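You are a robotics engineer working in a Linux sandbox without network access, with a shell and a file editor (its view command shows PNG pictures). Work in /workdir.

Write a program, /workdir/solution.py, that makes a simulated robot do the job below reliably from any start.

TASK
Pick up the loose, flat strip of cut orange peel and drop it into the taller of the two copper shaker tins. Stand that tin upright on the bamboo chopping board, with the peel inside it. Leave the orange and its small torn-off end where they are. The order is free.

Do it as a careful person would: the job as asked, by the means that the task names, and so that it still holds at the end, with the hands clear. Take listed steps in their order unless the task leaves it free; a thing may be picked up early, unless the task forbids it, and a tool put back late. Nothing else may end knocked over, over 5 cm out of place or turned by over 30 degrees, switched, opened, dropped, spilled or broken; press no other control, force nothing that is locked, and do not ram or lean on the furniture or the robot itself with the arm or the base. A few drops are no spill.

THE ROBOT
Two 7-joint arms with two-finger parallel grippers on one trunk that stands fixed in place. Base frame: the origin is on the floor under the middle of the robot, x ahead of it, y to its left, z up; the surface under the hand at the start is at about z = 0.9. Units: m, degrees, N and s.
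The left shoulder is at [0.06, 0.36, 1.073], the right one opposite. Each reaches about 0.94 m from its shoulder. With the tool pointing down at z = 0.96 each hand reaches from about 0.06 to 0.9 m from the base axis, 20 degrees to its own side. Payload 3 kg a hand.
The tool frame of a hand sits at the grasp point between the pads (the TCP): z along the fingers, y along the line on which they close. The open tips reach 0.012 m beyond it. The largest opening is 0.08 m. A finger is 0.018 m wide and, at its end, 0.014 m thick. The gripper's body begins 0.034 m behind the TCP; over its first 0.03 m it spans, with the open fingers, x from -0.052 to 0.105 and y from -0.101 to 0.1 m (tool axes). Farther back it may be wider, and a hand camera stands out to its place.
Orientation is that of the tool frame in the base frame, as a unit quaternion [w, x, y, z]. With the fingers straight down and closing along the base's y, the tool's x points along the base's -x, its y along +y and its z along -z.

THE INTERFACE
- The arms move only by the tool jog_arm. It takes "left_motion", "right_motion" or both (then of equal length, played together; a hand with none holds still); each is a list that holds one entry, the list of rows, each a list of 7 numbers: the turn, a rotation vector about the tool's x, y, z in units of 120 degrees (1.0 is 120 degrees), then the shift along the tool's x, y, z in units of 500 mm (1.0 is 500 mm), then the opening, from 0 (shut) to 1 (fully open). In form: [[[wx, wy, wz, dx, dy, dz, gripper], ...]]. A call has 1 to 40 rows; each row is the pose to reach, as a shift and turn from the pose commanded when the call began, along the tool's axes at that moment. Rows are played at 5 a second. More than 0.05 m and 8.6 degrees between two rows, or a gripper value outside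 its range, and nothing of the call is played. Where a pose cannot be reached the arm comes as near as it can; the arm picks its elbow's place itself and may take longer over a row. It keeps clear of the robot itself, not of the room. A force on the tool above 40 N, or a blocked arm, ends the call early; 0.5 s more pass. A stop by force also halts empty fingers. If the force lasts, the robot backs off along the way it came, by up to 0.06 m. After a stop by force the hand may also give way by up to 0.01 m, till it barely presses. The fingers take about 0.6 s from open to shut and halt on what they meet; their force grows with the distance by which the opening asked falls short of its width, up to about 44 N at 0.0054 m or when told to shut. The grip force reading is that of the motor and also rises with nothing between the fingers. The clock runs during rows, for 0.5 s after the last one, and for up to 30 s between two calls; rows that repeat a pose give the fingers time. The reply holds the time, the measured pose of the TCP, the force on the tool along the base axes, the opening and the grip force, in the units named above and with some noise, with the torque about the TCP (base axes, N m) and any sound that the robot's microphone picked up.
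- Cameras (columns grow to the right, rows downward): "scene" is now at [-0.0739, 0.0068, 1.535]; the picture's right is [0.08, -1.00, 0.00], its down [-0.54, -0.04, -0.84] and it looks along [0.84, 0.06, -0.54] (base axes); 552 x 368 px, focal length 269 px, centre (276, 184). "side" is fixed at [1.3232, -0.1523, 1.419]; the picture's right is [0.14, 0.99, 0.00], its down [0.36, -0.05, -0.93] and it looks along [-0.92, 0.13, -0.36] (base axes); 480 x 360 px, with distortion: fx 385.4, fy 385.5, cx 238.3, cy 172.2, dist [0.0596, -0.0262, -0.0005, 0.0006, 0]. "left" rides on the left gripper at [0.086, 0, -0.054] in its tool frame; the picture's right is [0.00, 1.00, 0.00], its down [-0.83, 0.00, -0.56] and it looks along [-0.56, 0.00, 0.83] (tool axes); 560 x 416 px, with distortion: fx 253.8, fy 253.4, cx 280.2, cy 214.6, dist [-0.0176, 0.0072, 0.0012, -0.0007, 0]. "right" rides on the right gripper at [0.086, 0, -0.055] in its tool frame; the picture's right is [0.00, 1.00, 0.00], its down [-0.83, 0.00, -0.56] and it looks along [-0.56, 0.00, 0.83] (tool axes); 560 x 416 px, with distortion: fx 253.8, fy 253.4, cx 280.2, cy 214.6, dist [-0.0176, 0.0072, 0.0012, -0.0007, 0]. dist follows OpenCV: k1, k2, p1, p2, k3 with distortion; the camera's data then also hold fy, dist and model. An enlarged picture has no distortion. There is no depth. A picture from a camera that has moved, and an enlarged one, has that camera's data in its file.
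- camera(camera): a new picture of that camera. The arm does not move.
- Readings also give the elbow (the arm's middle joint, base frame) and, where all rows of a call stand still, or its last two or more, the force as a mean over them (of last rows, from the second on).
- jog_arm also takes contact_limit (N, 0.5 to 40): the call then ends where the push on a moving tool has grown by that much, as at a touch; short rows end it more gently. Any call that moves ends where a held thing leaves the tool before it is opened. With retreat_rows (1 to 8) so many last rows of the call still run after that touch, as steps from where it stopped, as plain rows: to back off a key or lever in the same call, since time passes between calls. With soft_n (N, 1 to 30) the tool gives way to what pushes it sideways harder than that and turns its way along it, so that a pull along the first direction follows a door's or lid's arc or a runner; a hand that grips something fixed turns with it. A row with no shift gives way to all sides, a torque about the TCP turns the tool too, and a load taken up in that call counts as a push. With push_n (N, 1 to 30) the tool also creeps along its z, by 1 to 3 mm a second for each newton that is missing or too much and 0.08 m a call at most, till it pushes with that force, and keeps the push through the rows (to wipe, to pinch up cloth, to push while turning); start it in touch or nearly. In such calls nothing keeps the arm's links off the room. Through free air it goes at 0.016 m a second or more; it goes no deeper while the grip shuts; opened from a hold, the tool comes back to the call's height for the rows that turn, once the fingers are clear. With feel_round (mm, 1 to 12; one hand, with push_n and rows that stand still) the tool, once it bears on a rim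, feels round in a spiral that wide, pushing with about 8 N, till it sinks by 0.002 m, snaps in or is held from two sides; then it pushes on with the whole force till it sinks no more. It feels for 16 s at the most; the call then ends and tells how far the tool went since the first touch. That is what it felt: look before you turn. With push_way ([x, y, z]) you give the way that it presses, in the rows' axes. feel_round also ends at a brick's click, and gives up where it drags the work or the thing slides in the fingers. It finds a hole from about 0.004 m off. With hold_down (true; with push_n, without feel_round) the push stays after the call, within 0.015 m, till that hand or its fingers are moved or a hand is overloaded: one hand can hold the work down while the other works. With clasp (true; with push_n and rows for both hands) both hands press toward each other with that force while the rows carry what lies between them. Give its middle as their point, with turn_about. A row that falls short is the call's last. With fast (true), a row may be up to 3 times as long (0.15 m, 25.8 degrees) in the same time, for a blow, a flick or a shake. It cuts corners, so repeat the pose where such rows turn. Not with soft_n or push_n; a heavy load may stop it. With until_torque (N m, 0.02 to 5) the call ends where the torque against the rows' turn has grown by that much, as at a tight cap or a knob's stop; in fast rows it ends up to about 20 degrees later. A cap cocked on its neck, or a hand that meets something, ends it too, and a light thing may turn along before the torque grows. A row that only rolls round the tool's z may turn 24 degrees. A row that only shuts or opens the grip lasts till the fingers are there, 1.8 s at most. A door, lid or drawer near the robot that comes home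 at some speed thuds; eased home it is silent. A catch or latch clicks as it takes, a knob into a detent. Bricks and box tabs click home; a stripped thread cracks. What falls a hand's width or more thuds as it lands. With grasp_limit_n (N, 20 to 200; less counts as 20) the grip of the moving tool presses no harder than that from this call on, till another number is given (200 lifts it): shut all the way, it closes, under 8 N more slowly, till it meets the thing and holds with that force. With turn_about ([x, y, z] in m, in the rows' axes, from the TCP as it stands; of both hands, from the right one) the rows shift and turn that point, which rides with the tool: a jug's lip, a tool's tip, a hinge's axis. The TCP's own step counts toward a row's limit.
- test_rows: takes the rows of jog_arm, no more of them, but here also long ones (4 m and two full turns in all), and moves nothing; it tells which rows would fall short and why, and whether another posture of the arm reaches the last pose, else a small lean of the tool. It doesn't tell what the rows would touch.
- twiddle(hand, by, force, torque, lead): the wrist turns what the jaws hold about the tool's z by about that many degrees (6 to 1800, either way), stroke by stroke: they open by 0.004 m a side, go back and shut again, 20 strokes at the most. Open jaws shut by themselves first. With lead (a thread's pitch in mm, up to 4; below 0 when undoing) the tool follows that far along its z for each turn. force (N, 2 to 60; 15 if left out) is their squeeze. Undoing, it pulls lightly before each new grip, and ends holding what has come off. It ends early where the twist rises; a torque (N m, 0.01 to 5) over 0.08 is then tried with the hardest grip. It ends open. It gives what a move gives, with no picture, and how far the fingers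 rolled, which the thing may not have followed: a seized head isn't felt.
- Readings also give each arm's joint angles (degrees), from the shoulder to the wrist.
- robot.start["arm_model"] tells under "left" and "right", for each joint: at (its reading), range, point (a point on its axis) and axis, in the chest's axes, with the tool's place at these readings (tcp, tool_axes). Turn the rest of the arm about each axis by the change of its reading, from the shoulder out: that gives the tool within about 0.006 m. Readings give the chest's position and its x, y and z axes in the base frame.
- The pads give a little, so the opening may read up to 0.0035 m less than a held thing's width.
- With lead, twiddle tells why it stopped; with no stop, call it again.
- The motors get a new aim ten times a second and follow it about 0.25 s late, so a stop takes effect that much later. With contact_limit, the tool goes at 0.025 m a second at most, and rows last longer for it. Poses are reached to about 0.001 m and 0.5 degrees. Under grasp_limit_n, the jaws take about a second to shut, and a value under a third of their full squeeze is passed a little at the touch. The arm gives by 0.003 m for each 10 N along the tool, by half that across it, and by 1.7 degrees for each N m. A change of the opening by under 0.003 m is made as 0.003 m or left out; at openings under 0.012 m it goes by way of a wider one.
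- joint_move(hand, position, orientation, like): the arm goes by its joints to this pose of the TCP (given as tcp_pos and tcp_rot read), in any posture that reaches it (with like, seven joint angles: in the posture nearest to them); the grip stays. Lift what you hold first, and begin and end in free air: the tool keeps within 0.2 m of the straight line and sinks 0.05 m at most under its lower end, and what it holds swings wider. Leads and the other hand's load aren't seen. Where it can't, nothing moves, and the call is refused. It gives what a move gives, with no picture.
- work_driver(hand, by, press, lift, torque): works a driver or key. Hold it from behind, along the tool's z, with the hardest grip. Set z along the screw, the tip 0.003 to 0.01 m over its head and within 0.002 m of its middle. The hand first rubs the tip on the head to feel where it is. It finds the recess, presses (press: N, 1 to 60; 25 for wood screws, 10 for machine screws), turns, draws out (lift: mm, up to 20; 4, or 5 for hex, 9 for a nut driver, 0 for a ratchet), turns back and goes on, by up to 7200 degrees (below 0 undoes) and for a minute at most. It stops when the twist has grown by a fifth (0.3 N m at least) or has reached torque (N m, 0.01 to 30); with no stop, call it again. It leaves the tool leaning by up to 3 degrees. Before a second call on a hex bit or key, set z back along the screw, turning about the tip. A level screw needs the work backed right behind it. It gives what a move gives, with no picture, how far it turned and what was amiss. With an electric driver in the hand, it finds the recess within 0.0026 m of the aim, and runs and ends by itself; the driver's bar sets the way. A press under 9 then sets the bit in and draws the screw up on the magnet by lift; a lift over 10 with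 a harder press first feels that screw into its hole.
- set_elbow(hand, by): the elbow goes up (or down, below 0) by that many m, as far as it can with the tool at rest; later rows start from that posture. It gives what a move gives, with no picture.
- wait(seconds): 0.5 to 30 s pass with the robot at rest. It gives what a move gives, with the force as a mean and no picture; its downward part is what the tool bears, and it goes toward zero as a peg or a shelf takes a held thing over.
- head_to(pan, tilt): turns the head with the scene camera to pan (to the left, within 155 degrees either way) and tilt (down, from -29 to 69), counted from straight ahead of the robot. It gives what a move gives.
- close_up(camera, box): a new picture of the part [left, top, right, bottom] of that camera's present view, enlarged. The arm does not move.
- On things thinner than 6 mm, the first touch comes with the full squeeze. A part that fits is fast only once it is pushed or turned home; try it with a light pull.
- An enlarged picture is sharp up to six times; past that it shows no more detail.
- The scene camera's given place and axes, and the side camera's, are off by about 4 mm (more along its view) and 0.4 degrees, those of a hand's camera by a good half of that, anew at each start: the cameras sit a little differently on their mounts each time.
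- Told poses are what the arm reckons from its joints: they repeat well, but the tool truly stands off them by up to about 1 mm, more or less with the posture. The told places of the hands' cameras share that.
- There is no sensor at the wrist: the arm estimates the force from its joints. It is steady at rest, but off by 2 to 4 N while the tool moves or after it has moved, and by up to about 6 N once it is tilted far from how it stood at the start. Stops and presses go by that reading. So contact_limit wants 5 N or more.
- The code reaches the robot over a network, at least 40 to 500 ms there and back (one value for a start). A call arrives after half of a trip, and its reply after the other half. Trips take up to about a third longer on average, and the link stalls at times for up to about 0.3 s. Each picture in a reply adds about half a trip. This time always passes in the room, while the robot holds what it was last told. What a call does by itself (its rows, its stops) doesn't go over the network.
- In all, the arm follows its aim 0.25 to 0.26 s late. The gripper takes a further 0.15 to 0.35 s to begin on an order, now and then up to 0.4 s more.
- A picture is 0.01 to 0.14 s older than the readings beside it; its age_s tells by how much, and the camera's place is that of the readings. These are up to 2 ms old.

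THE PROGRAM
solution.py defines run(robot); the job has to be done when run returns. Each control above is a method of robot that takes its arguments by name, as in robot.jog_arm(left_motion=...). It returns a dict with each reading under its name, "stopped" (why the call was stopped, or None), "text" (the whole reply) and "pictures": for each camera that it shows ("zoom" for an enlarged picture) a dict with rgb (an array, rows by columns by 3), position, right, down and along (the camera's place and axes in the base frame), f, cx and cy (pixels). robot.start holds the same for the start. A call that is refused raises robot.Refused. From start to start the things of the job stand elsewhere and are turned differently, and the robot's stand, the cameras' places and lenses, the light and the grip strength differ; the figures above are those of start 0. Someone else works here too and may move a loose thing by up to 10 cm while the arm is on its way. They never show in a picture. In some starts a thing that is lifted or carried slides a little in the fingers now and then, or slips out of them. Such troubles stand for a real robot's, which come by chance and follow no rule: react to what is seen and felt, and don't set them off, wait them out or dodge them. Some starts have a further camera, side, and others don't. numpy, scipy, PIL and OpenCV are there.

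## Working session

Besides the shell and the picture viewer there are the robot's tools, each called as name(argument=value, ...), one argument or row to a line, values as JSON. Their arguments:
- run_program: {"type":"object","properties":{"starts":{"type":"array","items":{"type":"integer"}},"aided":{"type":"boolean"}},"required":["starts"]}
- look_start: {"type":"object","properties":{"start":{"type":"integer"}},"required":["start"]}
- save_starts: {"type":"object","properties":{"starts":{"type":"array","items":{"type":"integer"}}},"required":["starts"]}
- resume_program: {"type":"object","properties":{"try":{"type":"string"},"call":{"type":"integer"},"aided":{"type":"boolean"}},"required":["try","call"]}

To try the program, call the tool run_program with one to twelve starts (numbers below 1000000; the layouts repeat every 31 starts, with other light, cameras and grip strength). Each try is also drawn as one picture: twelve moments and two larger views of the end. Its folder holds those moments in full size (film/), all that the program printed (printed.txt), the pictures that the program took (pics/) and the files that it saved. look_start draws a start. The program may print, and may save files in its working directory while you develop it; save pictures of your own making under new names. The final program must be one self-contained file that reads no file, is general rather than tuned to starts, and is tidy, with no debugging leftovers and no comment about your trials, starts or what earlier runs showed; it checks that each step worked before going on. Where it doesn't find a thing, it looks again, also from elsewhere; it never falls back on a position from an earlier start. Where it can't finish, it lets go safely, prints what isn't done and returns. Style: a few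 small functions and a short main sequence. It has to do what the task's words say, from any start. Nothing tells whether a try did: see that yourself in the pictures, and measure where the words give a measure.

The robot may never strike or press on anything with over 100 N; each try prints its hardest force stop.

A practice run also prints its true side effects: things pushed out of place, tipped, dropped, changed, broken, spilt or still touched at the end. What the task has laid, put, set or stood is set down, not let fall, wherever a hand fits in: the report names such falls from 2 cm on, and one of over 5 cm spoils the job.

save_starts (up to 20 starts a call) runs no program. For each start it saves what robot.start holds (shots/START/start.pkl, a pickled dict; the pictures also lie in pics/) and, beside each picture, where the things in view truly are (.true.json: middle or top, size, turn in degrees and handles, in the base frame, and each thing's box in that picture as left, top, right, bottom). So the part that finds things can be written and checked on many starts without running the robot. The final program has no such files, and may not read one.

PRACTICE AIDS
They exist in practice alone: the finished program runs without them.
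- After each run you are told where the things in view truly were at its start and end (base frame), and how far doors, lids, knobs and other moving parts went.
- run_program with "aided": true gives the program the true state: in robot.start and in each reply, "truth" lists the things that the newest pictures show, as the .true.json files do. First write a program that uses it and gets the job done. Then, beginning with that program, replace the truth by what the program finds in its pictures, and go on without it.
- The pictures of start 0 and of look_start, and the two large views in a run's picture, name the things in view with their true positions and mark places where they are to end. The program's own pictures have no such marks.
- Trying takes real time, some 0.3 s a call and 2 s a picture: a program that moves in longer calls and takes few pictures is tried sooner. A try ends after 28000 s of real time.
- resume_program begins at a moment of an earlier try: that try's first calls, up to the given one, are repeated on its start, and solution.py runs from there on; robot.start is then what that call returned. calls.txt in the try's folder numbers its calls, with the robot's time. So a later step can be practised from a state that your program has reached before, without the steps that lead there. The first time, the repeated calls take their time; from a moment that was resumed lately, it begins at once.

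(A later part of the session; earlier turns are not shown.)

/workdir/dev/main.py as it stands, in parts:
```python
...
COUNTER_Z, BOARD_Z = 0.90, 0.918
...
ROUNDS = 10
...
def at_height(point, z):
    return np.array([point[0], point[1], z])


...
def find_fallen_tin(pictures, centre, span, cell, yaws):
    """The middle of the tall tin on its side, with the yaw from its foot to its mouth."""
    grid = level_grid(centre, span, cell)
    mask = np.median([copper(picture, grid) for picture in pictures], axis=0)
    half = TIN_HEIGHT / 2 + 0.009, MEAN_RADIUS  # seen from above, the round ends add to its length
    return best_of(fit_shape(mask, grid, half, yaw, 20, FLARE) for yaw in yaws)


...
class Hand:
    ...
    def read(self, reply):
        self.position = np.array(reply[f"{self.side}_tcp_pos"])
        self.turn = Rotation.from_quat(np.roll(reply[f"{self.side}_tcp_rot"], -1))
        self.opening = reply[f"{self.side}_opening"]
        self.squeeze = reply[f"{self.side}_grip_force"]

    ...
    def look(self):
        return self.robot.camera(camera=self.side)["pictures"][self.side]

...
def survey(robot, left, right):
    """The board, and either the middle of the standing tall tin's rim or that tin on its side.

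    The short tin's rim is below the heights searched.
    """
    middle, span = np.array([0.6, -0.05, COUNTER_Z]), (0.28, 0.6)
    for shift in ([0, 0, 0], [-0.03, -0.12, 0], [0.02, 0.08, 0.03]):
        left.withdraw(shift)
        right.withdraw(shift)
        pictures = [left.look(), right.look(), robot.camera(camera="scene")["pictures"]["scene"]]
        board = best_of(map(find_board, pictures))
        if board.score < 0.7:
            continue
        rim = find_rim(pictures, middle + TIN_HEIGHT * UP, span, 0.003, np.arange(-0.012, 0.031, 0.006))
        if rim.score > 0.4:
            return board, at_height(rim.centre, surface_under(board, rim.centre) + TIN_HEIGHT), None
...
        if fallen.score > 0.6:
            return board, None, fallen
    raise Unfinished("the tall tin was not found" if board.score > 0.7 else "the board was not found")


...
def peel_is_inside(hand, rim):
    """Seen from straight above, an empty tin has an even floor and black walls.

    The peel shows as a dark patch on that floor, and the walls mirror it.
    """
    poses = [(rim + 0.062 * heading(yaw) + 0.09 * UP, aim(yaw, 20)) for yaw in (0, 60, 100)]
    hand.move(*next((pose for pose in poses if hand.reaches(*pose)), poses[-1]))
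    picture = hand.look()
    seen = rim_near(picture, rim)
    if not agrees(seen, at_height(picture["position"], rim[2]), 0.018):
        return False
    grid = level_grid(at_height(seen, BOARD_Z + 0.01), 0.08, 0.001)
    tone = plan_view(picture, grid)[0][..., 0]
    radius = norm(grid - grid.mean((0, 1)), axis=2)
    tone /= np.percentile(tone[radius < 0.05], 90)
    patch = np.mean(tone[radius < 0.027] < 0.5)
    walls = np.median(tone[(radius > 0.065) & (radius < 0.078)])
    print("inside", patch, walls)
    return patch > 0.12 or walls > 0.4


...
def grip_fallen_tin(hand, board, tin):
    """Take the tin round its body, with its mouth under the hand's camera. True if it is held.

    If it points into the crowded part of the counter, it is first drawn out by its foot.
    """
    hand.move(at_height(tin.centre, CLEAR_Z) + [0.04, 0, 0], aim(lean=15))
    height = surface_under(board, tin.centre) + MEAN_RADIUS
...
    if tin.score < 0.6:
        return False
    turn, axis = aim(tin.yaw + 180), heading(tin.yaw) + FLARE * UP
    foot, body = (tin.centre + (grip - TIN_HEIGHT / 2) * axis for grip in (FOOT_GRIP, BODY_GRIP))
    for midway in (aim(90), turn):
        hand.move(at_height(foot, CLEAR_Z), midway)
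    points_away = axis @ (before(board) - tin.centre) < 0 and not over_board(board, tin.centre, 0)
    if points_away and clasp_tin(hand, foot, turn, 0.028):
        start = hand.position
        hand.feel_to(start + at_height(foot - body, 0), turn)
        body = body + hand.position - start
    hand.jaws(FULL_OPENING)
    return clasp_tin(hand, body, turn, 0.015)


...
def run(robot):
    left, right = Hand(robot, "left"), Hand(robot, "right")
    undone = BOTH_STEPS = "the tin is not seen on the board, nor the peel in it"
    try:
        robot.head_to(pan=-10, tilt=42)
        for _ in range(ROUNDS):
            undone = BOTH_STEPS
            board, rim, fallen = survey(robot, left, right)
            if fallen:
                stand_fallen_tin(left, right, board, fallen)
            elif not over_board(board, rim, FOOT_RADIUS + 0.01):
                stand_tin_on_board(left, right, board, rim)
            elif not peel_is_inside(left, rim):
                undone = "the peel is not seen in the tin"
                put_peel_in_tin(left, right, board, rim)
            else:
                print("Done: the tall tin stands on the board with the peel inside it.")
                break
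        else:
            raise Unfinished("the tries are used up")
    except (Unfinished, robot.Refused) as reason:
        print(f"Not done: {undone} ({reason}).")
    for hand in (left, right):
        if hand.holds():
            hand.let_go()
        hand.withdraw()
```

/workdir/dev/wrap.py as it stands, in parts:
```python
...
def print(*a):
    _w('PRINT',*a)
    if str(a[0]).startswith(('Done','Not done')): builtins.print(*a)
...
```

```bash
cd /workdir; python - <<'EOF'
p='dev/main.py'; s=open(p).read()
def rep(a,b,n=1):
    global s
    assert s.count(a)==n,(a,s.count(a))
    s=s.replace(a,b)
rep('''    print("inside", patch, walls)
''','')
rep('''    undone = BOTH_STEPS = "the tin is not seen on the board, nor the peel in it"
    try:
        robot.head_to(pan=-10, tilt=42)
        for _ in range(ROUNDS):
            undone = BOTH_STEPS
''','''    try:
        for _ in range(ROUNDS):
            undone = "standing the tin on the board with the peel in it"
''')
rep('undone = "the peel is not seen in the tin"','undone = "getting the peel into the tin"')
rep('''    middle, span = np.array([0.6, -0.05, COUNTER_Z]), (0.28, 0.6)
''','''    middle, span = np.array([0.6, -0.05, COUNTER_Z]), (0.28, 0.6)
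    robot.head_to(pan=-10, tilt=42)
''')
rep('''    tin = find_fallen_tin([hand.look()], at_height(tin.centre, height), 0.15, 0.0015, tin.yaw + np.arange(-44, 45, 2))
''','''    yaws = tin.yaw + np.arange(-44, 45, 2)
    tin = find_fallen_tin([hand.look()], at_height(tin.centre, height), 0.15, 0.0015, yaws)
''')
open(p,'w').write(s)
EOF
awk 'length>120{print FILENAME": "FNR": "length}' dev/main.py; python - <<'EOF'
import ast,re
s=open('/workdir/dev/main.py').read(); t=ast.parse(s)
names=[n.name for n in ast.walk(t) if isinstance(n,(ast.FunctionDef,ast.ClassDef))]+[x.id for n in t.body if isinstance(n,ast.Assign) for tg in n.targets for x in ast.walk(tg) if isinstance(x,ast.Name)]
print('unused:',[n for n in names if len(re.findall(r'\b'+n+r'\b',s))<2])
EOF
sed -n '/^class Hand/,$p' dev/main.py
```

```text
unused: ['run', '__init__']
class Hand:
    """One arm with its latest readings, moved to poses in the base frame."""

    def __init__(self, robot, side):
        self.robot, self.side, self.asked = robot, side, FULL_OPENING
        self.read(robot.start)

    def read(self, reply):
        self.position = np.array(reply[f"{self.side}_tcp_pos"])
        self.turn = Rotation.from_quat(np.roll(reply[f"{self.side}_tcp_rot"], -1))
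        self.opening = reply[f"{self.side}_opening"]
        self.squeeze = reply[f"{self.side}_grip_force"]

    def motion(self, position, turn, step):
        """A straight move that starts and ends softly, as the argument of a call."""
        shift = self.turn.inv().apply(position - self.position)
        twist = (self.turn.inv() * turn).as_rotvec(degrees=True)
        count = int(np.clip(np.ceil(1.5 * max(norm(shift) / step, norm(twist) / 8)), 3, 40))
        parts = [3 * t ** 2 - 2 * t ** 3 for t in np.arange(1, count + 1) / count]
        rows = [np.r_[twist * s / 120, shift * s / 0.5, self.asked / FULL_OPENING].tolist() for s in parts]
        return {f"{self.side}_motion": [rows]}

    def move(self, position, turn=None, opening=None, step=0.045, **limits):
        """True if the tool got there."""
        self.asked = self.asked if opening is None else opening
        turn = self.turn if turn is None else turn
        self.read(self.robot.jog_arm(**self.motion(position, turn, step), **limits))
        return norm(self.position - position) < 0.004

    def feel_to(self, position, turn=None, step=0.01):
        """Move till there, or in touch. The force is a rough estimate, so a touch counts once it repeats."""
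        for attempt in range(4):
            start = self.position
            if self.move(position, turn, step=step, contact_limit=6):
                return True
            if attempt and norm(self.position - start) < 0.002:
                break
        return False

    def jaws(self, opening, rise=0.0):
        self.move(self.position + rise * UP, opening=opening)

    def holds(self):
        return self.asked < 0.02 and self.opening > 0.0012 and self.squeeze > 0.4

    def carry(self, position, turn=None, step=0.03):
        """A load's shifting can end a move early, so go on for as long as it is felt. True if it arrived."""
        for _ in range(3):
            if self.move(position, turn, step=step) or not self.holds():
                break
        return self.holds() and norm(self.position - position) < 0.015

    def let_go(self, opening=FULL_OPENING):
        """Lower whatever is held till it rests on something, and open."""
        hanging = self.holds()
        while hanging:
            hanging = self.feel_to(self.position - 0.08 * UP, step=0.003) and self.holds()
        self.jaws(opening)

    def reaches(self, position, turn):
        return f"{self.side} hand would fall short" not in self.robot.test_rows(**self.motion(position, turn, 0.045))

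    def look(self):
        return self.robot.camera(camera=self.side)["pictures"][self.side]

    def withdraw(self, shift=(0, 0, 0)):
        if self.position[2] < OVER_RIM_Z - 0.01:
            self.move(at_height(self.position, OVER_RIM_Z))
        self.move(LOOKOUTS[self.side] + shift, aim(lean=12), FULL_OPENING)


# ---------------------------------------------------------------- looking round

def survey(robot, left, right):
    """The board, and either the middle of the standing tall tin's rim or that tin on its side.

    The short tin's rim is below the heights searched.
    """
    middle, span = np.array([0.6, -0.05, COUNTER_Z]), (0.28, 0.6)
    robot.head_to(pan=-10, tilt=42)
    for shift in ([0, 0, 0], [-0.03, -0.12, 0], [0.02, 0.08, 0.03]):
        left.withdraw(shift)
        right.withdraw(shift)
        pictures = [left.look(), right.look(), robot.camera(camera="scene")["pictures"]["scene"]]
        board = best_of(map(find_board, pictures))
        if board.score < 0.7:
            continue
        rim = find_rim(pictures, middle + TIN_HEIGHT * UP, span, 0.003, np.arange(-0.012, 0.031, 0.006))
        if rim.score > 0.4:
            return board, at_height(rim.centre, surface_under(board, rim.centre) + TIN_HEIGHT), None
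        fallen = find_fallen_tin(pictures, middle + RIM_RADIUS * UP, span, 0.003, range(-180, 180, 3))
        if fallen.score > 0.6:
            return board, None, fallen
    raise Unfinished("the tall tin was not found" if board.score > 0.7 else "the board was not found")


def look_for_fruit(hand, board, tin, viewpoints):
    """The orange and the peel (None if unseen), from the first viewpoint that shows both beside the tin."""
    for viewpoint in viewpoints:
        hand.move(viewpoint, aim(lean=10), FULL_OPENING)
        picture = hand.look()
        orange = find_orange(picture, board, tin)
        peel = find_peel(picture, board, tin + orange_balls(orange))
        if orange.score > 0.5 and peel.score > 0.6:
            return orange, peel
    return orange, None


def board_viewpoints(board):
    return board.centre + [[0, -0.02, 0.3], [-0.03, 0.14, 0.3], [0.07, -0.04, 0.23], [-0.06, -0.13, 0.3]]


def rim_near(picture, rim):
    """The middle of the rim as one close picture shows it, or None."""
    near = find_rim([picture], rim, 0.16, 0.0015, (-0.004, 0, 0.004))
    return along_sight(picture, near.centre, rim[2]) if near.score > 0.4 else None


def agrees(seen, expected, tolerance=0.01):
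    return seen is not None and norm(seen - expected) < tolerance


def peel_is_inside(hand, rim):
    """Seen from straight above, an empty tin has an even floor and black walls.

    The peel shows as a dark patch on that floor, and the walls mirror it.
    """
    poses = [(rim + 0.062 * heading(yaw) + 0.09 * UP, aim(yaw, 20)) for yaw in (0, 60, 100)]
    hand.move(*next((pose for pose in poses if hand.reaches(*pose)), poses[-1]))
    picture = hand.look()
    seen = rim_near(picture, rim)
    if not agrees(seen, at_height(picture["position"], rim[2]), 0.018):
        return False
    grid = level_grid(at_height(seen, BOARD_Z + 0.01), 0.08, 0.001)
    tone = plan_view(picture, grid)[0][..., 0]
    radius = norm(grid - grid.mean((0, 1)), axis=2)
    tone /= np.percentile(tone[radius < 0.05], 90)
    patch = np.mean(tone[radius < 0.027] < 0.5)
    walls = np.median(tone[(radius > 0.065) & (radius < 0.078)])
    return patch > 0.12 or walls > 0.4


# ---------------------------------------------------------------- the tin

def free_spot(board, rim, orange, peel):
    """A place well inside the board's edges, far from the fruit, with the orange not in the way to it."""
    spots = level_grid(board.centre, 0.2, 0.005).reshape(-1, 3)
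    spots = spots[over_board(board, spots, FOOT_RADIUS + 0.045)]
    room = np.min([norm((spots - thing.centre)[:, :2], axis=1) for thing in (orange, peel or orange)], axis=0)
    way = np.linspace(rim, spots, 12)[1:] - orange.centre
    blocked = (norm(way[..., :2], axis=2) < ORANGE_RADIUS + RIM_RADIUS + 0.01).any(0)
    return spots[np.argmax(room - 0.3 * norm(spots - rim, axis=1) - blocked)]


def grip_tin(hand, rim):
    """Pinch the tin's wall below the rim, looking twice on the way. True if it is held."""
    hand.move(rim + PINCH + 0.16 * UP, aim(), 0.04)
    for height in (0.05, 0):
        seen = rim_near(hand.look(), rim)
        if not (agrees(seen, rim, 0.02) and hand.feel_to(seen + PINCH + height * UP, aim(roll=WALL_LEAN))):
            return False
        rim = seen
    hand.jaws(0)
    return hand.holds()


def stand_tin_on_board(left, right, board, rim):
    spot = free_spot(board, rim, *look_for_fruit(left, board, tin_balls(rim), board_viewpoints(board)))
    left.withdraw([0, 0.08, 0])
    if grip_tin(right, rim):
        start = right.position - PINCH
        drawn_back = [] if over_board(board, start, 0) or start[0] < spot[0] else [(spot[0], start[1])]
        for stop in (start, *drawn_back, spot):
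            if not right.carry(at_height(stop, CARRY_RIM_Z) + PINCH, step=0.02):
                break
    right.let_go(0.03)
    right.move(right.position + back(right.turn, 0.06))


def clasp_tin(hand, axis_point, turn, shortfall):
    """Lower the open jaws over the lying tin till the hand touches, and shut them if they are low enough."""
    hand.move(at_height(hand.position, axis_point[2] + 0.1), turn, FULL_OPENING, step=0.03)
    if hand.feel_to(axis_point + 0.06 * UP, turn):
        hand.feel_to(axis_point - 0.01 * UP, turn, step=0.003)
    if hand.position[2] < axis_point[2] + shortfall:
        hand.jaws(0, rise=0.002)
    return hand.holds() and hand.opening > 1.6 * FOOT_RADIUS


def grip_fallen_tin(hand, board, tin):
    """Take the tin round its body, with its mouth under the hand's camera. True if it is held.

    If it points into the crowded part of the counter, it is first drawn out by its foot.
    """
    hand.move(at_height(tin.centre, CLEAR_Z) + [0.04, 0, 0], aim(lean=15))
    height = surface_under(board, tin.centre) + MEAN_RADIUS
    yaws = tin.yaw + np.arange(-44, 45, 2)
    tin = find_fallen_tin([hand.look()], at_height(tin.centre, height), 0.15, 0.0015, yaws)
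    if tin.score < 0.6:
        return False
    turn, axis = aim(tin.yaw + 180), heading(tin.yaw) + FLARE * UP
    foot, body = (tin.centre + (grip - TIN_HEIGHT / 2) * axis for grip in (FOOT_GRIP, BODY_GRIP))
    for midway in (aim(90), turn):
        hand.move(at_height(foot, CLEAR_Z), midway)
    points_away = axis @ (before(board) - tin.centre) < 0 and not over_board(board, tin.centre, 0)
    if points_away and clasp_tin(hand, foot, turn, 0.028):
        start = hand.position
        hand.feel_to(start + at_height(foot - body, 0), turn)
        body = body + hand.position - start
    hand.jaws(FULL_OPENING)
    return clasp_tin(hand, body, turn, 0.015)


def stand_fallen_tin(left, right, board, tin):
    """Lift the tin over the other things, turn it upright and stand it on the board with a level hand."""
    axis, level = heading(tin.yaw), aim(170, 90 - WALL_LEAN)
    fruit = look_for_fruit(left, board, tin_balls(tin.centre + TIN_HEIGHT / 2 * axis, axis), board_viewpoints(board))
    spot = free_spot(board, before(board), *fruit)
    left.withdraw([0, 0.15, 0])
    if grip_fallen_tin(right, board, tin):
        for stop in ((right.position + 0.02 * UP, right.turn), (at_height(right.position, CLEAR_Z), right.turn),
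                     (at_height(spot, CLEAR_Z), aim(90)), (at_height(spot, CLEAR_Z - 0.08), level),
                     (spot + (BODY_GRIP + 0.03) * UP, level)):
            if not right.carry(*stop):
                break
    right.let_go()
    right.move(right.position + back(right.turn, 0.07), step=0.02)
    right.move(at_height(right.position, CLEAR_Z))
    right.move(right.position, aim(90))


# ---------------------------------------------------------------- the peel

def clearance(position, turn, balls):
    """The least gap between gripper and balls on the way to this pose: down, then along the fingers."""
    way = [position + back(turn, min(s, RUN_IN)) + max(s - RUN_IN, 0) * UP for s in np.arange(0, 0.2, 0.015)]
    balls = np.array(balls)
    centres = ((balls[:, :3] - np.array(way)[:, None]) @ turn.as_matrix())[:, :, None]
    gaps = norm(centres - np.clip(centres, GRIPPER[:, 0], GRIPPER[:, 1]), axis=3)
    return (gaps - balls[:, 3:]).min()


def plan_grasp(hand, peel, balls):
    """A pose well in reach with the jaws across the strip, as plain as the things around allow, or None."""
    plans = []
    for flip, skew, lean, shift in product((0, 180), (-12, 0, 12), (-25, 0, 15, 20, 25), (-0.012, 0, 0.012)):
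        yaw = (peel.yaw + flip + skew + 180) % 360 - 180
        pose = peel.centre + shift * heading(peel.yaw) + 0.014 * UP, aim(yaw, lean)
        gap = clearance(*pose, balls)
        if abs(yaw) < 120 and gap > -0.003:
            oddness = 1e-4 * (abs(lean) + 2 * abs(skew) + abs(yaw) / 3) + 0.2 * abs(shift)
            plans.append((oddness - min(gap, 0.015), pose))
    for _, (position, turn) in sorted(plans, key=lambda plan: plan[0]):
        if all(hand.reaches(position + back(turn, s), turn) for s in (RUN_IN + 0.02, 0)):
            return position, turn
    return None


def pick_peel(hand, position, turn):
    """Touch down on both sides of the strip, close till it bows, and lift. True if it came along."""
    entry = position + back(turn, RUN_IN)
    hand.move(at_height(entry, OVER_RIM_Z), turn, PEEL_OPENING)
    if not hand.feel_to(entry, turn):
        return False
    hand.feel_to(position + back(turn, -0.008), turn, step=0.003)
    if hand.position[2] < position[2] + 0.008:
        hand.jaws(0.036, rise=0.001)
        hand.jaws(0.018, rise=0.005)
    return hand.carry(entry, turn) and hand.carry(at_height(position, OVER_RIM_Z), aim())


def drop_peel(hand, board, rim, offset):
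    """Bring the strip over the tin and into its mouth, seeing each time that the tin is there, and open."""
    for _ in range(3):
        if not hand.carry(at_height(rim - offset, OVER_RIM_Z), aim()):
            return
        seen = rim_near(hand.look(), rim)
        if agrees(seen, rim):
            hand.feel_to(at_height(seen - offset, rim[2]), aim())
            if agrees(rim_near(hand.look(), seen), seen):
                hand.jaws(0.045)
                return
            hand.carry(at_height(hand.position, OVER_RIM_Z), aim())
        elif seen is not None and over_board(board, seen, 0):
            rim = seen


def lay_peel_back(hand, position, turn):
    entry = position + back(turn, RUN_IN)
    for stop in (at_height(entry, OVER_RIM_Z), entry):
        hand.carry(stop, turn)
    hand.feel_to(position + 0.01 * UP, turn)
    hand.jaws(PEEL_OPENING)
    hand.move(entry, turn)


def put_peel_in_tin(left, right, board, rim):
    orange, peel = look_for_fruit(left, board, tin_balls(rim), board_viewpoints(board))
    if peel:
        nearby = at_height(peel.centre, OVER_RIM_Z) + [[0.02, 0, 0], [0.04, -0.05, 0], [0.04, 0.05, 0]]
        orange, peel = look_for_fruit(left, board, tin_balls(rim), nearby)
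    if not peel:
        return
    grasp = plan_grasp(left, peel, tin_balls(rim) + orange_balls(orange))
    if grasp is None:
        stand_tin_on_board(left, right, board, rim)
    elif pick_peel(left, *grasp):
        drop_peel(left, board, rim, (aim() * grasp[1].inv()).apply(peel.centre - grasp[0]))
    if left.holds():
        lay_peel_back(left, *grasp)


# ---------------------------------------------------------------- the job

def run(robot):
    left, right = Hand(robot, "left"), Hand(robot, "right")
    try:
        for _ in range(ROUNDS):
            undone = "standing the tin on the board with the peel in it"
            board, rim, fallen = survey(robot, left, right)
            if fallen:
                stand_fallen_tin(left, right, board, fallen)
            elif not over_board(board, rim, FOOT_RADIUS + 0.01):
                stand_tin_on_board(left, right, board, rim)
            elif not peel_is_inside(left, rim):
                undone = "getting the peel into the tin"
                put_peel_in_tin(left, right, board, rim)
            else:
                print("Done: the tall tin stands on the board with the peel inside it.")
                break
        else:
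            raise Unfinished("the tries are used up")
    except (Unfinished, robot.Refused) as reason:
        print(f"Not done: {undone} ({reason}).")
    for hand in (left, right):
        if hand.holds():
            hand.let_go()
        hand.withdraw()
```

```bash
cd /workdir; sed -i 's/rim\[2\]), 0.018):/rim[2]), 0.02):/' dev/main.py; cp dev/main.py solution.py; grep -n "print\|truth\|open(\|pickle" solution.py; python -c "import solution"; wc -l solution.py; md5sum solution.py
```

```text
572:                print("Done: the tall tin stands on the board with the peel inside it.")
577:        print(f"Not done: {undone} ({reason}).")
581 solution.py
1b2b034fb5e501e493df578d773b5691  solution.py
```

run_program(
  starts=[100,101,102,103,104,105,106,107,108,109,110,111],
)

```text
start 100: the program ran to its end; ended at 108 s after 63 calls; force stops 0; side effects: none; picture: runs/039_start100/film.png
truly, at the start (base frame, m): orange peel middle [0.651, 0.202, 0.923]; large copper shaker tin middle [0.477, -0.2, 0.988], turned -166.0 degrees; chopping board top [0.578, 0.193, 0.918], turned 88.0 degrees; cork stopper middle [0.7, -0.089, 1.158], turned 129.0 degrees; bitters cap middle [0.62, -0.095, 1.062], turned 112.0 degrees; cork stopper middle [0.804, -0.158, 1.158], turned 142.0 degrees; half-lifted orange peel middle [0.618, 0.213, 0.968], turned 90.0 degrees; part-peeled orange middle [0.591, 0.238, 0.955], turned 90.0 degrees; bitters bottle middle [0.62, -0.095, 0.984], turned 112.0 degrees; gilt glass mug middle [0.637, -0.294, 0.946], turned 18.0 degrees; rye whiskey bottle middle [0.7, -0.089, 1.029], turned 129.0 degrees; gilt rocks glass middle [0.485, -0.4, 0.946], turned 110.0 degrees; tall copper jigger middle [0.6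, -0.465, 0.961], turned 90.0 degrees
truly, at the end (base frame, m): orange peel middle [0.523, 0.078, 0.954]; large copper shaker tin middle [0.507, 0.09, 1.007], turned -167.0 degrees; chopping board top [0.578, 0.193, 0.918], turned 88.0 degrees; cork stopper middle [0.7, -0.089, 1.158], turned 129.0 degrees; half-lifted orange peel middle [0.618, 0.213, 0.968], turned 90.0 degrees; part-peeled orange middle [0.591, 0.238, 0.955], turned 90.0 degrees; bitters cap middle [0.62, -0.095, 1.062], turned 112.0 degrees; cork stopper middle [0.804, -0.158, 1.158], turned 142.0 degrees; bamboo chopping board middle [0.578, 0.193, 0.909], turned 88.0 degrees; tall copper jigger middle [0.6, -0.465, 0.961], turned 90.0 degrees; gilt glass mug middle [0.637, -0.294, 0.946], turned 18.0 degrees; gilt rocks glass middle [0.485, -0.4, 0.946], turned 110.0 degrees; small copper shaker tin middle [0.475, -0.515, 0.964], turned 90.0 degrees; bitters bottle middle [0.62, -0.095, 0.984], turned 112.0 degrees; rye whiskey bottle middle [0.7, -0.089, 1.029], turned 129.0 degrees; black muddler middle [0.59, -0.575, 1.004], turned 90.0 degrees
truly, parts that move: syrup pump slides from 0 (shut) to 13 (open) mm: -0 at the start, -0 to -0 on the way, -0 at the end
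Done: the tall tin stands on the board with the peel inside it.

start 101: the program ran to its end; ended at 107 s after 62 calls; force stops 0; side effects: none; picture: runs/039_start101/film.png
truly, at the start (base frame, m): orange peel middle [0.701, 0.152, 0.923]; large copper shaker tin middle [0.561, -0.21, 0.988], turned -120.0 degrees; chopping board top [0.628, 0.143, 0.918], turned 88.0 degrees; cork stopper middle [0.75, -0.139, 1.158], turned 129.0 degrees; part-peeled orange middle [0.641, 0.188, 0.955], turned 90.0 degrees; bitters cap middle [0.67, -0.145, 1.062], turned 112.0 degrees; half-lifted orange peel middle [0.668, 0.163, 0.968], turned 90.0 degrees; cork stopper middle [0.854, -0.208, 1.158], turned 142.0 degrees; bamboo chopping board middle [0.628, 0.143, 0.909], turned 88.0 degrees
truly, at the end (base frame, m): orange peel middle [0.547, 0.041, 0.936]; large copper shaker tin middle [0.55, 0.04, 1.007], turned -121.0 degrees; chopping board top [0.628, 0.143, 0.918], turned 88.0 degrees; cork stopper middle [0.75, -0.139, 1.158], turned 129.0 degrees; bitters cap middle [0.67, -0.145, 1.062], turned 112.0 degrees; part-peeled orange middle [0.641, 0.188, 0.955], turned 90.0 degrees; half-lifted orange peel middle [0.668, 0.163, 0.968], turned 90.0 degrees; cork stopper middle [0.854, -0.208, 1.158], turned 142.0 degrees; bamboo chopping board middle [0.628, 0.143, 0.909], turned 88.0 degrees; bitters bottle middle [0.67, -0.145, 0.984], turned 112.0 degrees; gilt rocks glass middle [0.535, -0.45, 0.946], turned 110.0 degrees; gilt glass mug middle [0.687, -0.344, 0.946], turned 18.0 degrees; syrup pump middle [0.588, 0.65, 1.08], slid to -0.0 (shut 0.0, open 0.013); rye whiskey bottle middle [0.75, -0.139, 1.029], turned 129.0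 degrees; tall copper jigger middle [0.65, -0.515, 0.961], turned 90.0 degrees
truly, parts that move: syrup pump slides from 0 (shut) to 13 (open) mm: -0 at the start, -0 to -0 on the way, -0 at the end
Done: the tall tin stands on the board with the peel inside it.

start 102: the program ran to its end; ended at 98 s after 61 calls; force stops 0; side effects: none; picture: runs/039_start102/film.png
truly, at the start (base frame, m): orange peel middle [0.701, 0.151, 0.923]; large copper shaker tin middle [0.529, -0.212, 0.988], turned 85.0 degrees; chopping board top [0.628, 0.142, 0.918], turned 88.0 degrees; cork stopper middle [0.75, -0.139, 1.158], turned 129.0 degrees; bitters cap middle [0.67, -0.146, 1.062], turned 112.0 degrees; half-lifted orange peel middle [0.668, 0.163, 0.968], turned 90.0 degrees; part-peeled orange middle [0.641, 0.187, 0.955], turned 90.0 degrees; cork stopper middle [0.854, -0.209, 1.158], turned 142.0 degrees; bitters bottle middle [0.67, -0.146, 0.984], turned 112.0 degrees; gilt rocks glass middle [0.535, -0.45, 0.946], turned 110.0 degrees; bamboo chopping board middle [0.628, 0.142, 0.909], turned 88.0 degrees; gilt glass mug middle [0.686, -0.344, 0.946], turned 18.0 degrees; rye whiskey bottle middle [0.75, -0.139, 1.029], turned 129.0 degrees
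truly, at the end (base frame, m): orange peel middle [0.551, 0.052, 0.937]; large copper shaker tin middle [0.548, 0.046, 1.007], turned 92.0 degrees; chopping board top [0.628, 0.142, 0.918], turned 88.0 degrees; cork stopper middle [0.75, -0.139, 1.158], turned 129.0 degrees; bitters cap middle [0.67, -0.146, 1.062], turned 112.0 degrees; part-peeled orange middle [0.641, 0.187, 0.955], turned 90.0 degrees; half-lifted orange peel middle [0.668, 0.163, 0.968], turned 90.0 degrees; cork stopper middle [0.854, -0.209, 1.158], turned 142.0 degrees; bamboo chopping board middle [0.628, 0.142, 0.909], turned 88.0 degrees; bitters bottle middle [0.67, -0.146, 0.984], turned 112.0 degrees; gilt rocks glass middle [0.535, -0.45, 0.946], turned 110.0 degrees; gilt glass mug middle [0.686, -0.344, 0.946], turned 18.0 degrees; syrup pump middle [0.588, 0.65, 1.08], slid to -0.0 (shut 0.0, open 0.013); rye whiskey bottle middle [0.75, -0.139, 1.029], turned 129.0 degrees; tall copper jigger middle [0.65, -0.515, 0.961], turned 90.0 degrees
truly, parts that move: syrup pump slides from 0 (shut) to 13 (open) mm: -0 at the start, -0 to -0 on the way, -0 at the end
Done: the tall tin stands on the board with the peel inside it.

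start 103: the program ran to its end; ended at 104 s after 62 calls; force stops 0; side effects: none; picture: runs/039_start103/film.png
truly, at the start (base frame, m): orange peel middle [0.701, 0.201, 0.923]; large copper shaker tin middle [0.524, -0.142, 0.988], turned 116.0 degrees; chopping board top [0.628, 0.192, 0.918], turned 88.0 degrees; cork stopper middle [0.75, -0.089, 1.158], turned 129.0 degrees; bitters cap middle [0.67, -0.096, 1.062], turned 112.0 degrees; cork stopper middle [0.854, -0.159, 1.158], turned 142.0 degrees; bitters bottle middle [0.67, -0.096, 0.984], turned 112.0 degrees
truly, at the end (base frame, m): orange peel middle [0.544, 0.101, 0.936]; large copper shaker tin middle [0.542, 0.095, 1.007], turned 116.0 degrees; chopping board top [0.628, 0.192, 0.918], turned 88.0 degrees; part-peeled orange middle [0.641, 0.237, 0.955], turned 90.0 degrees; half-lifted orange peel middle [0.668, 0.213, 0.968], turned 90.0 degrees; cork stopper middle [0.75, -0.089, 1.158], turned 129.0 degrees; bitters cap middle [0.67, -0.096, 1.062], turned 112.0 degrees; bamboo chopping board middle [0.628, 0.192, 0.909], turned 88.0 degrees; cork stopper middle [0.854, -0.159, 1.158], turned 142.0 degrees; gilt rocks glass middle [0.535, -0.4, 0.946], turned 110.0 degrees; tall copper jigger middle [0.65, -0.465, 0.961], turned 90.0 degrees; small copper shaker tin middle [0.525, -0.515, 0.964], turned 90.0 degrees; gilt glass mug middle [0.686, -0.294, 0.946], turned 18.0 degrees; bitters bottle middle [0.67, -0.096, 0.984], turned 112.0 degrees
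Done: the tall tin stands on the board with the peel inside it.

start 104: the program ran to its end; ended at 513 s after 306 calls; force stops 0; side effects: none; picture: runs/039_start104/film.png
truly, at the start (base frame, m): orange peel middle [0.651, 0.101, 0.923]; large copper shaker tin middle [0.505, -0.219, 0.988], turned -130.0 degrees; chopping board top [0.578, 0.092, 0.918], turned 88.0 degrees; cork stopper middle [0.7, -0.189, 1.158], turned 129.0 degrees; bitters cap middle [0.62, -0.196, 1.062], turned 112.0 degrees; cork stopper middle [0.804, -0.259, 1.158], turned 142.0 degrees; bitters bottle middle [0.62, -0.196, 0.984], turned 112.0 degrees; rye whiskey bottle middle [0.7, -0.189, 1.029], turned 129.0 degrees; gilt glass mug middle [0.636, -0.394, 0.946], turned 18.0 degrees; half-lifted orange peel middle [0.618, 0.113, 0.968], turned 90.0 degrees; part-peeled orange middle [0.591, 0.137, 0.955], turned 90.0 degrees; gilt rocks glass middle [0.485, -0.5, 0.946], turned 110.0 degrees; torn orange end middle [0.532, -0.117, 0.917], turned 90.0 degrees; wheat whiskey bottle middle [0.804, -0.259, 1.029], turned 142.0 degrees; tall copper jigger middle [0.6, -0.565, 0.961], turned 90.0 degrees
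truly, at the end (base frame, m): orange peel middle [0.484, 0.003, 0.937]; large copper shaker tin middle [0.481, -0.002, 1.007], turned -131.0 degrees; chopping board top [0.578, 0.092, 0.918], turned 88.0 degrees; cork stopper middle [0.7, -0.189, 1.158], turned 129.0 degrees; bitters cap middle [0.62, -0.196, 1.062], turned 112.0 degrees; cork stopper middle [0.804, -0.259, 1.158], turned 142.0 degrees; part-peeled orange middle [0.591, 0.137, 0.955], turned 90.0 degrees; half-lifted orange peel middle [0.618, 0.113, 0.968], turned 90.0 degrees; syrup pump middle [0.538, 0.6, 1.08], slid to -0.0 (shut 0.0, open 0.013); bitters bottle middle [0.62, -0.196, 0.984], turned 112.0 degrees; rye whiskey bottle middle [0.7, -0.189, 1.029], turned 129.0 degrees; bamboo chopping board middle [0.578, 0.092, 0.909], turned 88.0 degrees; gilt glass mug middle [0.636, -0.394, 0.946], turned 18.0 degrees; wheat whiskey bottle middle [0.804, -0.259, 1.029], turned 142.0 degrees; gilt rocks glass middle [0.485, -0.5, 0.946], turned 110.0 degrees
truly, parts that move: syrup pump slides from 0 (shut) to 13 (open) mm: -0 at the start, -0 to -0 on the way, -0 at the end
Done: the tall tin stands on the board with the peel inside it.

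start 105: the program ran to its end; ended at 126 s after 62 calls; force stops 0; side effects: none; picture: runs/039_start105/film.png
truly, at the start (base frame, m): orange peel middle [0.651, 0.151, 0.923]; large copper shaker tin middle [0.503, -0.157, 0.988], turned -86.0 degrees; chopping board top [0.578, 0.142, 0.918], turned 88.0 degrees; cork stopper middle [0.7, -0.139, 1.158], turned 129.0 degrees; bitters cap middle [0.62, -0.146, 1.062], turned 112.0 degrees; cork stopper middle [0.804, -0.209, 1.158], turned 142.0 degrees; bitters bottle middle [0.62, -0.146, 0.984], turned 112.0 degrees; rye whiskey bottle middle [0.7, -0.139, 1.029], turned 129.0 degrees; half-lifted orange peel middle [0.618, 0.163, 0.968], turned 90.0 degrees; part-peeled orange middle [0.591, 0.187, 0.955], turned 90.0 degrees; torn orange end middle [0.532, -0.067, 0.917], turned 90.0 degrees; wheat whiskey bottle middle [0.804, -0.209, 1.029], turned 142.0 degrees; gilt glass mug middle [0.636, -0.344, 0.946], turned 18.0 degrees
truly, at the end (base frame, m): orange peel middle [0.508, 0.042, 0.936]; large copper shaker tin middle [0.506, 0.038, 1.007], turned -83.0 degrees; chopping board top [0.578, 0.142, 0.918], turned 88.0 degrees; cork stopper middle [0.7, -0.139, 1.158], turned 129.0 degrees; bitters cap middle [0.62, -0.146, 1.062], turned 112.0 degrees; part-peeled orange middle [0.591, 0.187, 0.955], turned 90.0 degrees; half-lifted orange peel middle [0.618, 0.163, 0.968], turned 90.0 degrees; cork stopper middle [0.804, -0.209, 1.158], turned 142.0 degrees; bamboo chopping board middle [0.578, 0.142, 0.909], turned 88.0 degrees; bitters bottle middle [0.62, -0.146, 0.984], turned 112.0 degrees; gilt glass mug middle [0.636, -0.344, 0.946], turned 18.0 degrees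; rye whiskey bottle middle [0.7, -0.139, 1.029], turned 129.0 degrees; gilt rocks glass middle [0.485, -0.45, 0.946], turned 110.0 degrees; syrup pump middle [0.538, 0.65, 1.08], slid to -0.0 (shut 0.0, open 0.013); tall copper jigger middle [0.6, -0.515, 0.961], turned 90.0 degrees
truly, parts that move: syrup pump slides from 0 (shut) to 13 (open) mm: -0 at the start, -0 to -0 on the way, -0 at the end
Done: the tall tin stands on the board with the peel inside it.

start 106: the program ran to its end; ended at 178 s after 89 calls; force stops 0; side effects: none; picture: runs/039_start106/film.png
truly, at the start (base frame, m): orange peel middle [0.701, 0.152, 0.923]; large copper shaker tin middle [0.53, -0.238, 0.988], turned 0.0 degrees; chopping board top [0.628, 0.143, 0.918], turned 88.0 degrees; cork stopper middle [0.75, -0.139, 1.158], turned 129.0 degrees; bitters cap middle [0.67, -0.145, 1.062], turned 112.0 degrees; part-peeled orange middle [0.641, 0.188, 0.955], turned 90.0 degrees; half-lifted orange peel middle [0.668, 0.163, 0.968], turned 90.0 degrees
truly, at the end (base frame, m): orange peel middle [0.632, 0.033, 0.956]; large copper shaker tin middle [0.614, 0.019, 1.007], turned 1.0 degrees; chopping board top [0.628, 0.143, 0.918], turned 88.0 degrees; cork stopper middle [0.75, -0.139, 1.158], turned 129.0 degrees; bitters cap middle [0.67, -0.145, 1.062], turned 112.0 degrees; part-peeled orange middle [0.641, 0.188, 0.955], turned 90.0 degrees; half-lifted orange peel middle [0.668, 0.163, 0.968], turned 90.0 degrees; cork stopper middle [0.854, -0.208, 1.158], turned 142.0 degrees; bamboo chopping board middle [0.628, 0.143, 0.909], turned 88.0 degrees; bitters bottle middle [0.67, -0.145, 0.984], turned 112.0 degrees; gilt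 rocks glass middle [0.535, -0.45, 0.946], turned 110.0 degrees; gilt glass mug middle [0.687, -0.344, 0.946], turned 18.0 degrees; syrup pump middle [0.588, 0.65, 1.08], slid to -0.0 (shut 0.0, open 0.013); rye whiskey bottle middle [0.75, -0.139, 1.029], turned 129.0 degrees; tall copper jigger middle [0.65, -0.515, 0.961], turned 90.0 degrees
truly, parts that move: syrup pump slides from 0 (shut) to 13 (open) mm: -0 at the start, -0 to -0 on the way, -0 at the end
Done: the tall tin stands on the board with the peel inside it.

start 107: the program ran to its end; ended at 108 s after 62 calls; force stops 0; side effects: none; picture: runs/039_start107/film.png
truly, at the start (base frame, m): orange peel middle [0.651, 0.151, 0.923]; large copper shaker tin middle [0.477, -0.183, 0.988], turned -114.0 degrees; chopping board top [0.578, 0.142, 0.918], turned 88.0 degrees; cork stopper middle [0.7, -0.139, 1.158], turned 129.0 degrees; bitters cap middle [0.62, -0.146, 1.062], turned 112.0 degrees; cork stopper middle [0.804, -0.209, 1.158], turned 142.0 degrees; bitters bottle middle [0.62, -0.146, 0.984], turned 112.0 degrees; rye whiskey bottle middle [0.7, -0.139, 1.029], turned 129.0 degrees; torn orange end middle [0.532, -0.067, 0.917], turned 90.0 degrees; half-lifted orange peel middle [0.618, 0.163, 0.968], turned 90.0 degrees; part-peeled orange middle [0.591, 0.187, 0.955], turned 90.0 degrees
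truly, at the end (base frame, m): orange peel middle [0.495, 0.043, 0.936]; large copper shaker tin middle [0.492, 0.038, 1.007], turned -113.0 degrees; chopping board top [0.578, 0.142, 0.918], turned 88.0 degrees; cork stopper middle [0.7, -0.139, 1.158], turned 129.0 degrees; bitters cap middle [0.62, -0.146, 1.062], turned 112.0 degrees; part-peeled orange middle [0.591, 0.187, 0.955], turned 90.0 degrees; half-lifted orange peel middle [0.618, 0.163, 0.968], turned 90.0 degrees; cork stopper middle [0.804, -0.209, 1.158], turned 142.0 degrees; bamboo chopping board middle [0.578, 0.142, 0.909], turned 88.0 degrees; bitters bottle middle [0.62, -0.146, 0.984], turned 112.0 degrees; gilt glass mug middle [0.636, -0.344, 0.946], turned 18.0 degrees; rye whiskey bottle middle [0.7, -0.139, 1.029], turned 129.0 degrees; gilt rocks glass middle [0.485, -0.45, 0.946], turned 110.0 degrees; syrup pump middle [0.538, 0.65, 1.08], slid to -0.0 (shut 0.0, open 0.013); tall copper jigger middle [0.6, -0.515, 0.961], turned 90.0 degrees; wheat whiskey bottle middle [0.804, -0.209, 1.029], turned 142.0 degrees
truly, parts that move: syrup pump slides from 0 (shut) to 13 (open) mm: -0 at the start, -0 to -0 on the way, -0 at the end
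Done: the tall tin stands on the board with the peel inside it.

start 108: the program ran to its end; ended at 105 s after 61 calls; force stops 0; side effects: none; picture: runs/039_start108/film.png
truly, at the start (base frame, m): orange peel middle [0.651, 0.102, 0.923]; large copper shaker tin middle [0.454, -0.298, 0.988], turned 57.0 degrees; chopping board top [0.578, 0.093, 0.918], turned 88.0 degrees; cork stopper middle [0.7, -0.189, 1.158], turned 129.0 degrees; bitters cap middle [0.62, -0.195, 1.062], turned 112.0 degrees; cork stopper middle [0.804, -0.258, 1.158], turned 142.0 degrees; half-lifted orange peel middle [0.618, 0.113, 0.968], turned 90.0 degrees; part-peeled orange middle [0.591, 0.138, 0.955], turned 90.0 degrees; gilt rocks glass middle [0.485, -0.5, 0.946], turned 110.0 degrees; gilt glass mug middle [0.637, -0.394, 0.946], turned 18.0 degrees; bitters bottle middle [0.62, -0.195, 0.984], turned 112.0 degrees; tall copper jigger middle [0.6, -0.565, 0.961], turned 90.0 degrees; small copper shaker tin middle [0.475, -0.615, 0.964], turned 90.0 degrees
truly, at the end (base frame, m): orange peel middle [0.508, -0.011, 0.943]; large copper shaker tin middle [0.509, -0.01, 1.007], turned 55.0 degrees; chopping board top [0.578, 0.093, 0.918], turned 88.0 degrees; cork stopper middle [0.7, -0.189, 1.158], turned 129.0 degrees; bitters cap middle [0.62, -0.195, 1.062], turned 112.0 degrees; cork stopper middle [0.804, -0.258, 1.158], turned 142.0 degrees; part-peeled orange middle [0.591, 0.138, 0.955], turned 90.0 degrees; half-lifted orange peel middle [0.618, 0.113, 0.968], turned 90.0 degrees; bitters bottle middle [0.62, -0.195, 0.984], turned 112.0 degrees; rye whiskey bottle middle [0.7, -0.189, 1.029], turned 129.0 degrees;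 bamboo chopping board middle [0.578, 0.093, 0.909], turned 88.0 degrees; gilt glass mug middle [0.637, -0.394, 0.946], turned 18.0 degrees; wheat whiskey bottle middle [0.804, -0.258, 1.029], turned 142.0 degrees; gilt rocks glass middle [0.485, -0.5, 0.946], turned 110.0 degrees
truly, parts that move: syrup pump slides from 0 (shut) to 13 (open) mm: -0 at the start, -0 to -0 on the way, -0 at the end
Done: the tall tin stands on the board with the peel inside it.

start 109: the program ran to its end; ended at 106 s after 62 calls; force stops 0; side effects: none; picture: runs/039_start109/film.png
truly, at the start (base frame, m): orange peel middle [0.701, 0.151, 0.923]; large copper shaker tin middle [0.526, -0.169, 0.988], turned -28.0 degrees; chopping board top [0.628, 0.142, 0.918], turned 88.0 degrees; bitters cap middle [0.67, -0.146, 1.062], turned 112.0 degrees; cork stopper middle [0.75, -0.139, 1.158], turned 129.0 degrees; bitters bottle middle [0.67, -0.146, 0.984], turned 112.0 degrees; cork stopper middle [0.854, -0.209, 1.158], turned 142.0 degrees
truly, at the end (base frame, m): orange peel middle [0.547, 0.05, 0.937]; large copper shaker tin middle [0.545, 0.044, 1.007], turned -26.0 degrees; chopping board top [0.628, 0.142, 0.918], turned 88.0 degrees; cork stopper middle [0.75, -0.139, 1.158], turned 129.0 degrees; bitters cap middle [0.67, -0.146, 1.062], turned 112.0 degrees; part-peeled orange middle [0.641, 0.187, 0.955], turned 90.0 degrees; half-lifted orange peel middle [0.668, 0.163, 0.968], turned 90.0 degrees; cork stopper middle [0.854, -0.209, 1.158], turned 142.0 degrees; bamboo chopping board middle [0.628, 0.142, 0.909], turned 88.0 degrees; bitters bottle middle [0.67, -0.146, 0.984], turned 112.0 degrees; gilt rocks glass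 middle [0.535, -0.45, 0.946], turned 110.0 degrees; gilt glass mug middle [0.686, -0.344, 0.946], turned 18.0 degrees; syrup pump middle [0.588, 0.65, 1.08], slid to -0.0 (shut 0.0, open 0.013); rye whiskey bottle middle [0.75, -0.139, 1.029], turned 129.0 degrees; tall copper jigger middle [0.65, -0.515, 0.961], turned 90.0 degrees
truly, parts that move: syrup pump slides from 0 (shut) to 13 (open) mm: -0 at the start, -0 to -0 on the way, -0 at the end
Done: the tall tin stands on the board with the peel inside it.

start 110: the program ran to its end; ended at 147 s after 90 calls; force stops 0; side effects: none; picture: runs/039_start110/film.png
truly, at the start (base frame, m): orange peel middle [0.701, 0.152, 0.923]; large copper shaker tin middle [0.542, -0.213, 0.988], turned 156.0 degrees; chopping board top [0.628, 0.143, 0.918], turned 88.0 degrees; cork stopper middle [0.75, -0.139, 1.158], turned 129.0 degrees; bitters cap middle [0.67, -0.145, 1.062], turned 112.0 degrees; cork stopper middle [0.854, -0.208, 1.158], turned 142.0 degrees; bitters bottle middle [0.67, -0.145, 0.984], turned 112.0 degrees; rye whiskey bottle middle [0.75, -0.139, 1.029], turned 129.0 degrees; gilt glass mug middle [0.687, -0.344, 0.946], turned 18.0 degrees; gilt rocks glass middle [0.535, -0.45, 0.946], turned 110.0 degrees; tall copper jigger middle [0.65, -0.515, 0.961], turned 90.0 degrees; wheat whiskey bottle middle [0.854, -0.208, 1.029], turned 142.0 degrees
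truly, at the end (base frame, m): orange peel middle [0.551, 0.04, 0.936]; large copper shaker tin middle [0.548, 0.043, 1.007], turned 154.0 degrees; chopping board top [0.628, 0.143, 0.918], turned 88.0 degrees; cork stopper middle [0.75, -0.139, 1.158], turned 129.0 degrees; bitters cap middle [0.67, -0.145, 1.062], turned 112.0 degrees; part-peeled orange middle [0.641, 0.188, 0.955], turned 90.0 degrees; half-lifted orange peel middle [0.668, 0.163, 0.968], turned 90.0 degrees; cork stopper middle [0.854, -0.208, 1.158], turned 142.0 degrees; bamboo chopping board middle [0.628, 0.143, 0.909], turned 88.0 degrees; bitters bottle middle [0.67, -0.145, 0.984], turned 112.0 degrees; gilt rocks glass middle [0.535, -0.45, 0.946], turned 110.0 degrees; gilt glass mug middle [0.687, -0.344, 0.946], turned 18.0 degrees; rye whiskey bottle middle [0.75, -0.139, 1.029], turned 129.0 degrees; tall copper jigger middle [0.65, -0.515, 0.961], turned 90.0 degrees
truly, parts that move: syrup pump slides from 0 (shut) to 13 (open) mm: -0 at the start, -0 to -0 on the way, -0 at the end
Done: the tall tin stands on the board with the peel inside it.

start 111: the program ran to its end; ended at 108 s after 63 calls; force stops 0; side effects: none; picture: runs/039_start111/film.png
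truly, at the start (base frame, m): orange peel middle [0.701, 0.201, 0.923]; large copper shaker tin middle [0.558, -0.132, 0.988], turned 77.0 degrees; chopping board top [0.628, 0.192, 0.918], turned 88.0 degrees; cork stopper middle [0.75, -0.089, 1.158], turned 129.0 degrees; bitters cap middle [0.67, -0.096, 1.062], turned 112.0 degrees
truly, at the end (base frame, m): orange peel middle [0.554, 0.098, 0.937]; large copper shaker tin middle [0.558, 0.092, 1.007], turned 79.0 degrees; chopping board top [0.628, 0.192, 0.918], turned 88.0 degrees; part-peeled orange middle [0.641, 0.237, 0.955], turned 90.0 degrees; half-lifted orange peel middle [0.668, 0.213, 0.968], turned 90.0 degrees; cork stopper middle [0.75, -0.089, 1.158], turned 129.0 degrees; bitters cap middle [0.67, -0.096, 1.062], turned 112.0 degrees; bamboo chopping board middle [0.628, 0.192, 0.909], turned 88.0 degrees; cork stopper middle [0.854, -0.159, 1.158], turned 142.0 degrees; gilt rocks glass middle [0.535, -0.4, 0.946], turned 110.0 degrees; tall copper jigger middle [0.65, -0.465, 0.961], turned 90.0 degrees; small copper shaker tin middle [0.525, -0.515, 0.964], turned 90.0 degrees; gilt glass mug middle [0.686, -0.294, 0.946], turned 18.0 degrees; bitters bottle middle [0.67, -0.096, 0.984], turned 112.0 degrees
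truly, parts that move: syrup pump slides from 0 (shut) to 13 (open) mm: -0 at the start, -0 to -0 on the way, -0 at the end
Done: the tall tin stands on the board with the peel inside it.
```

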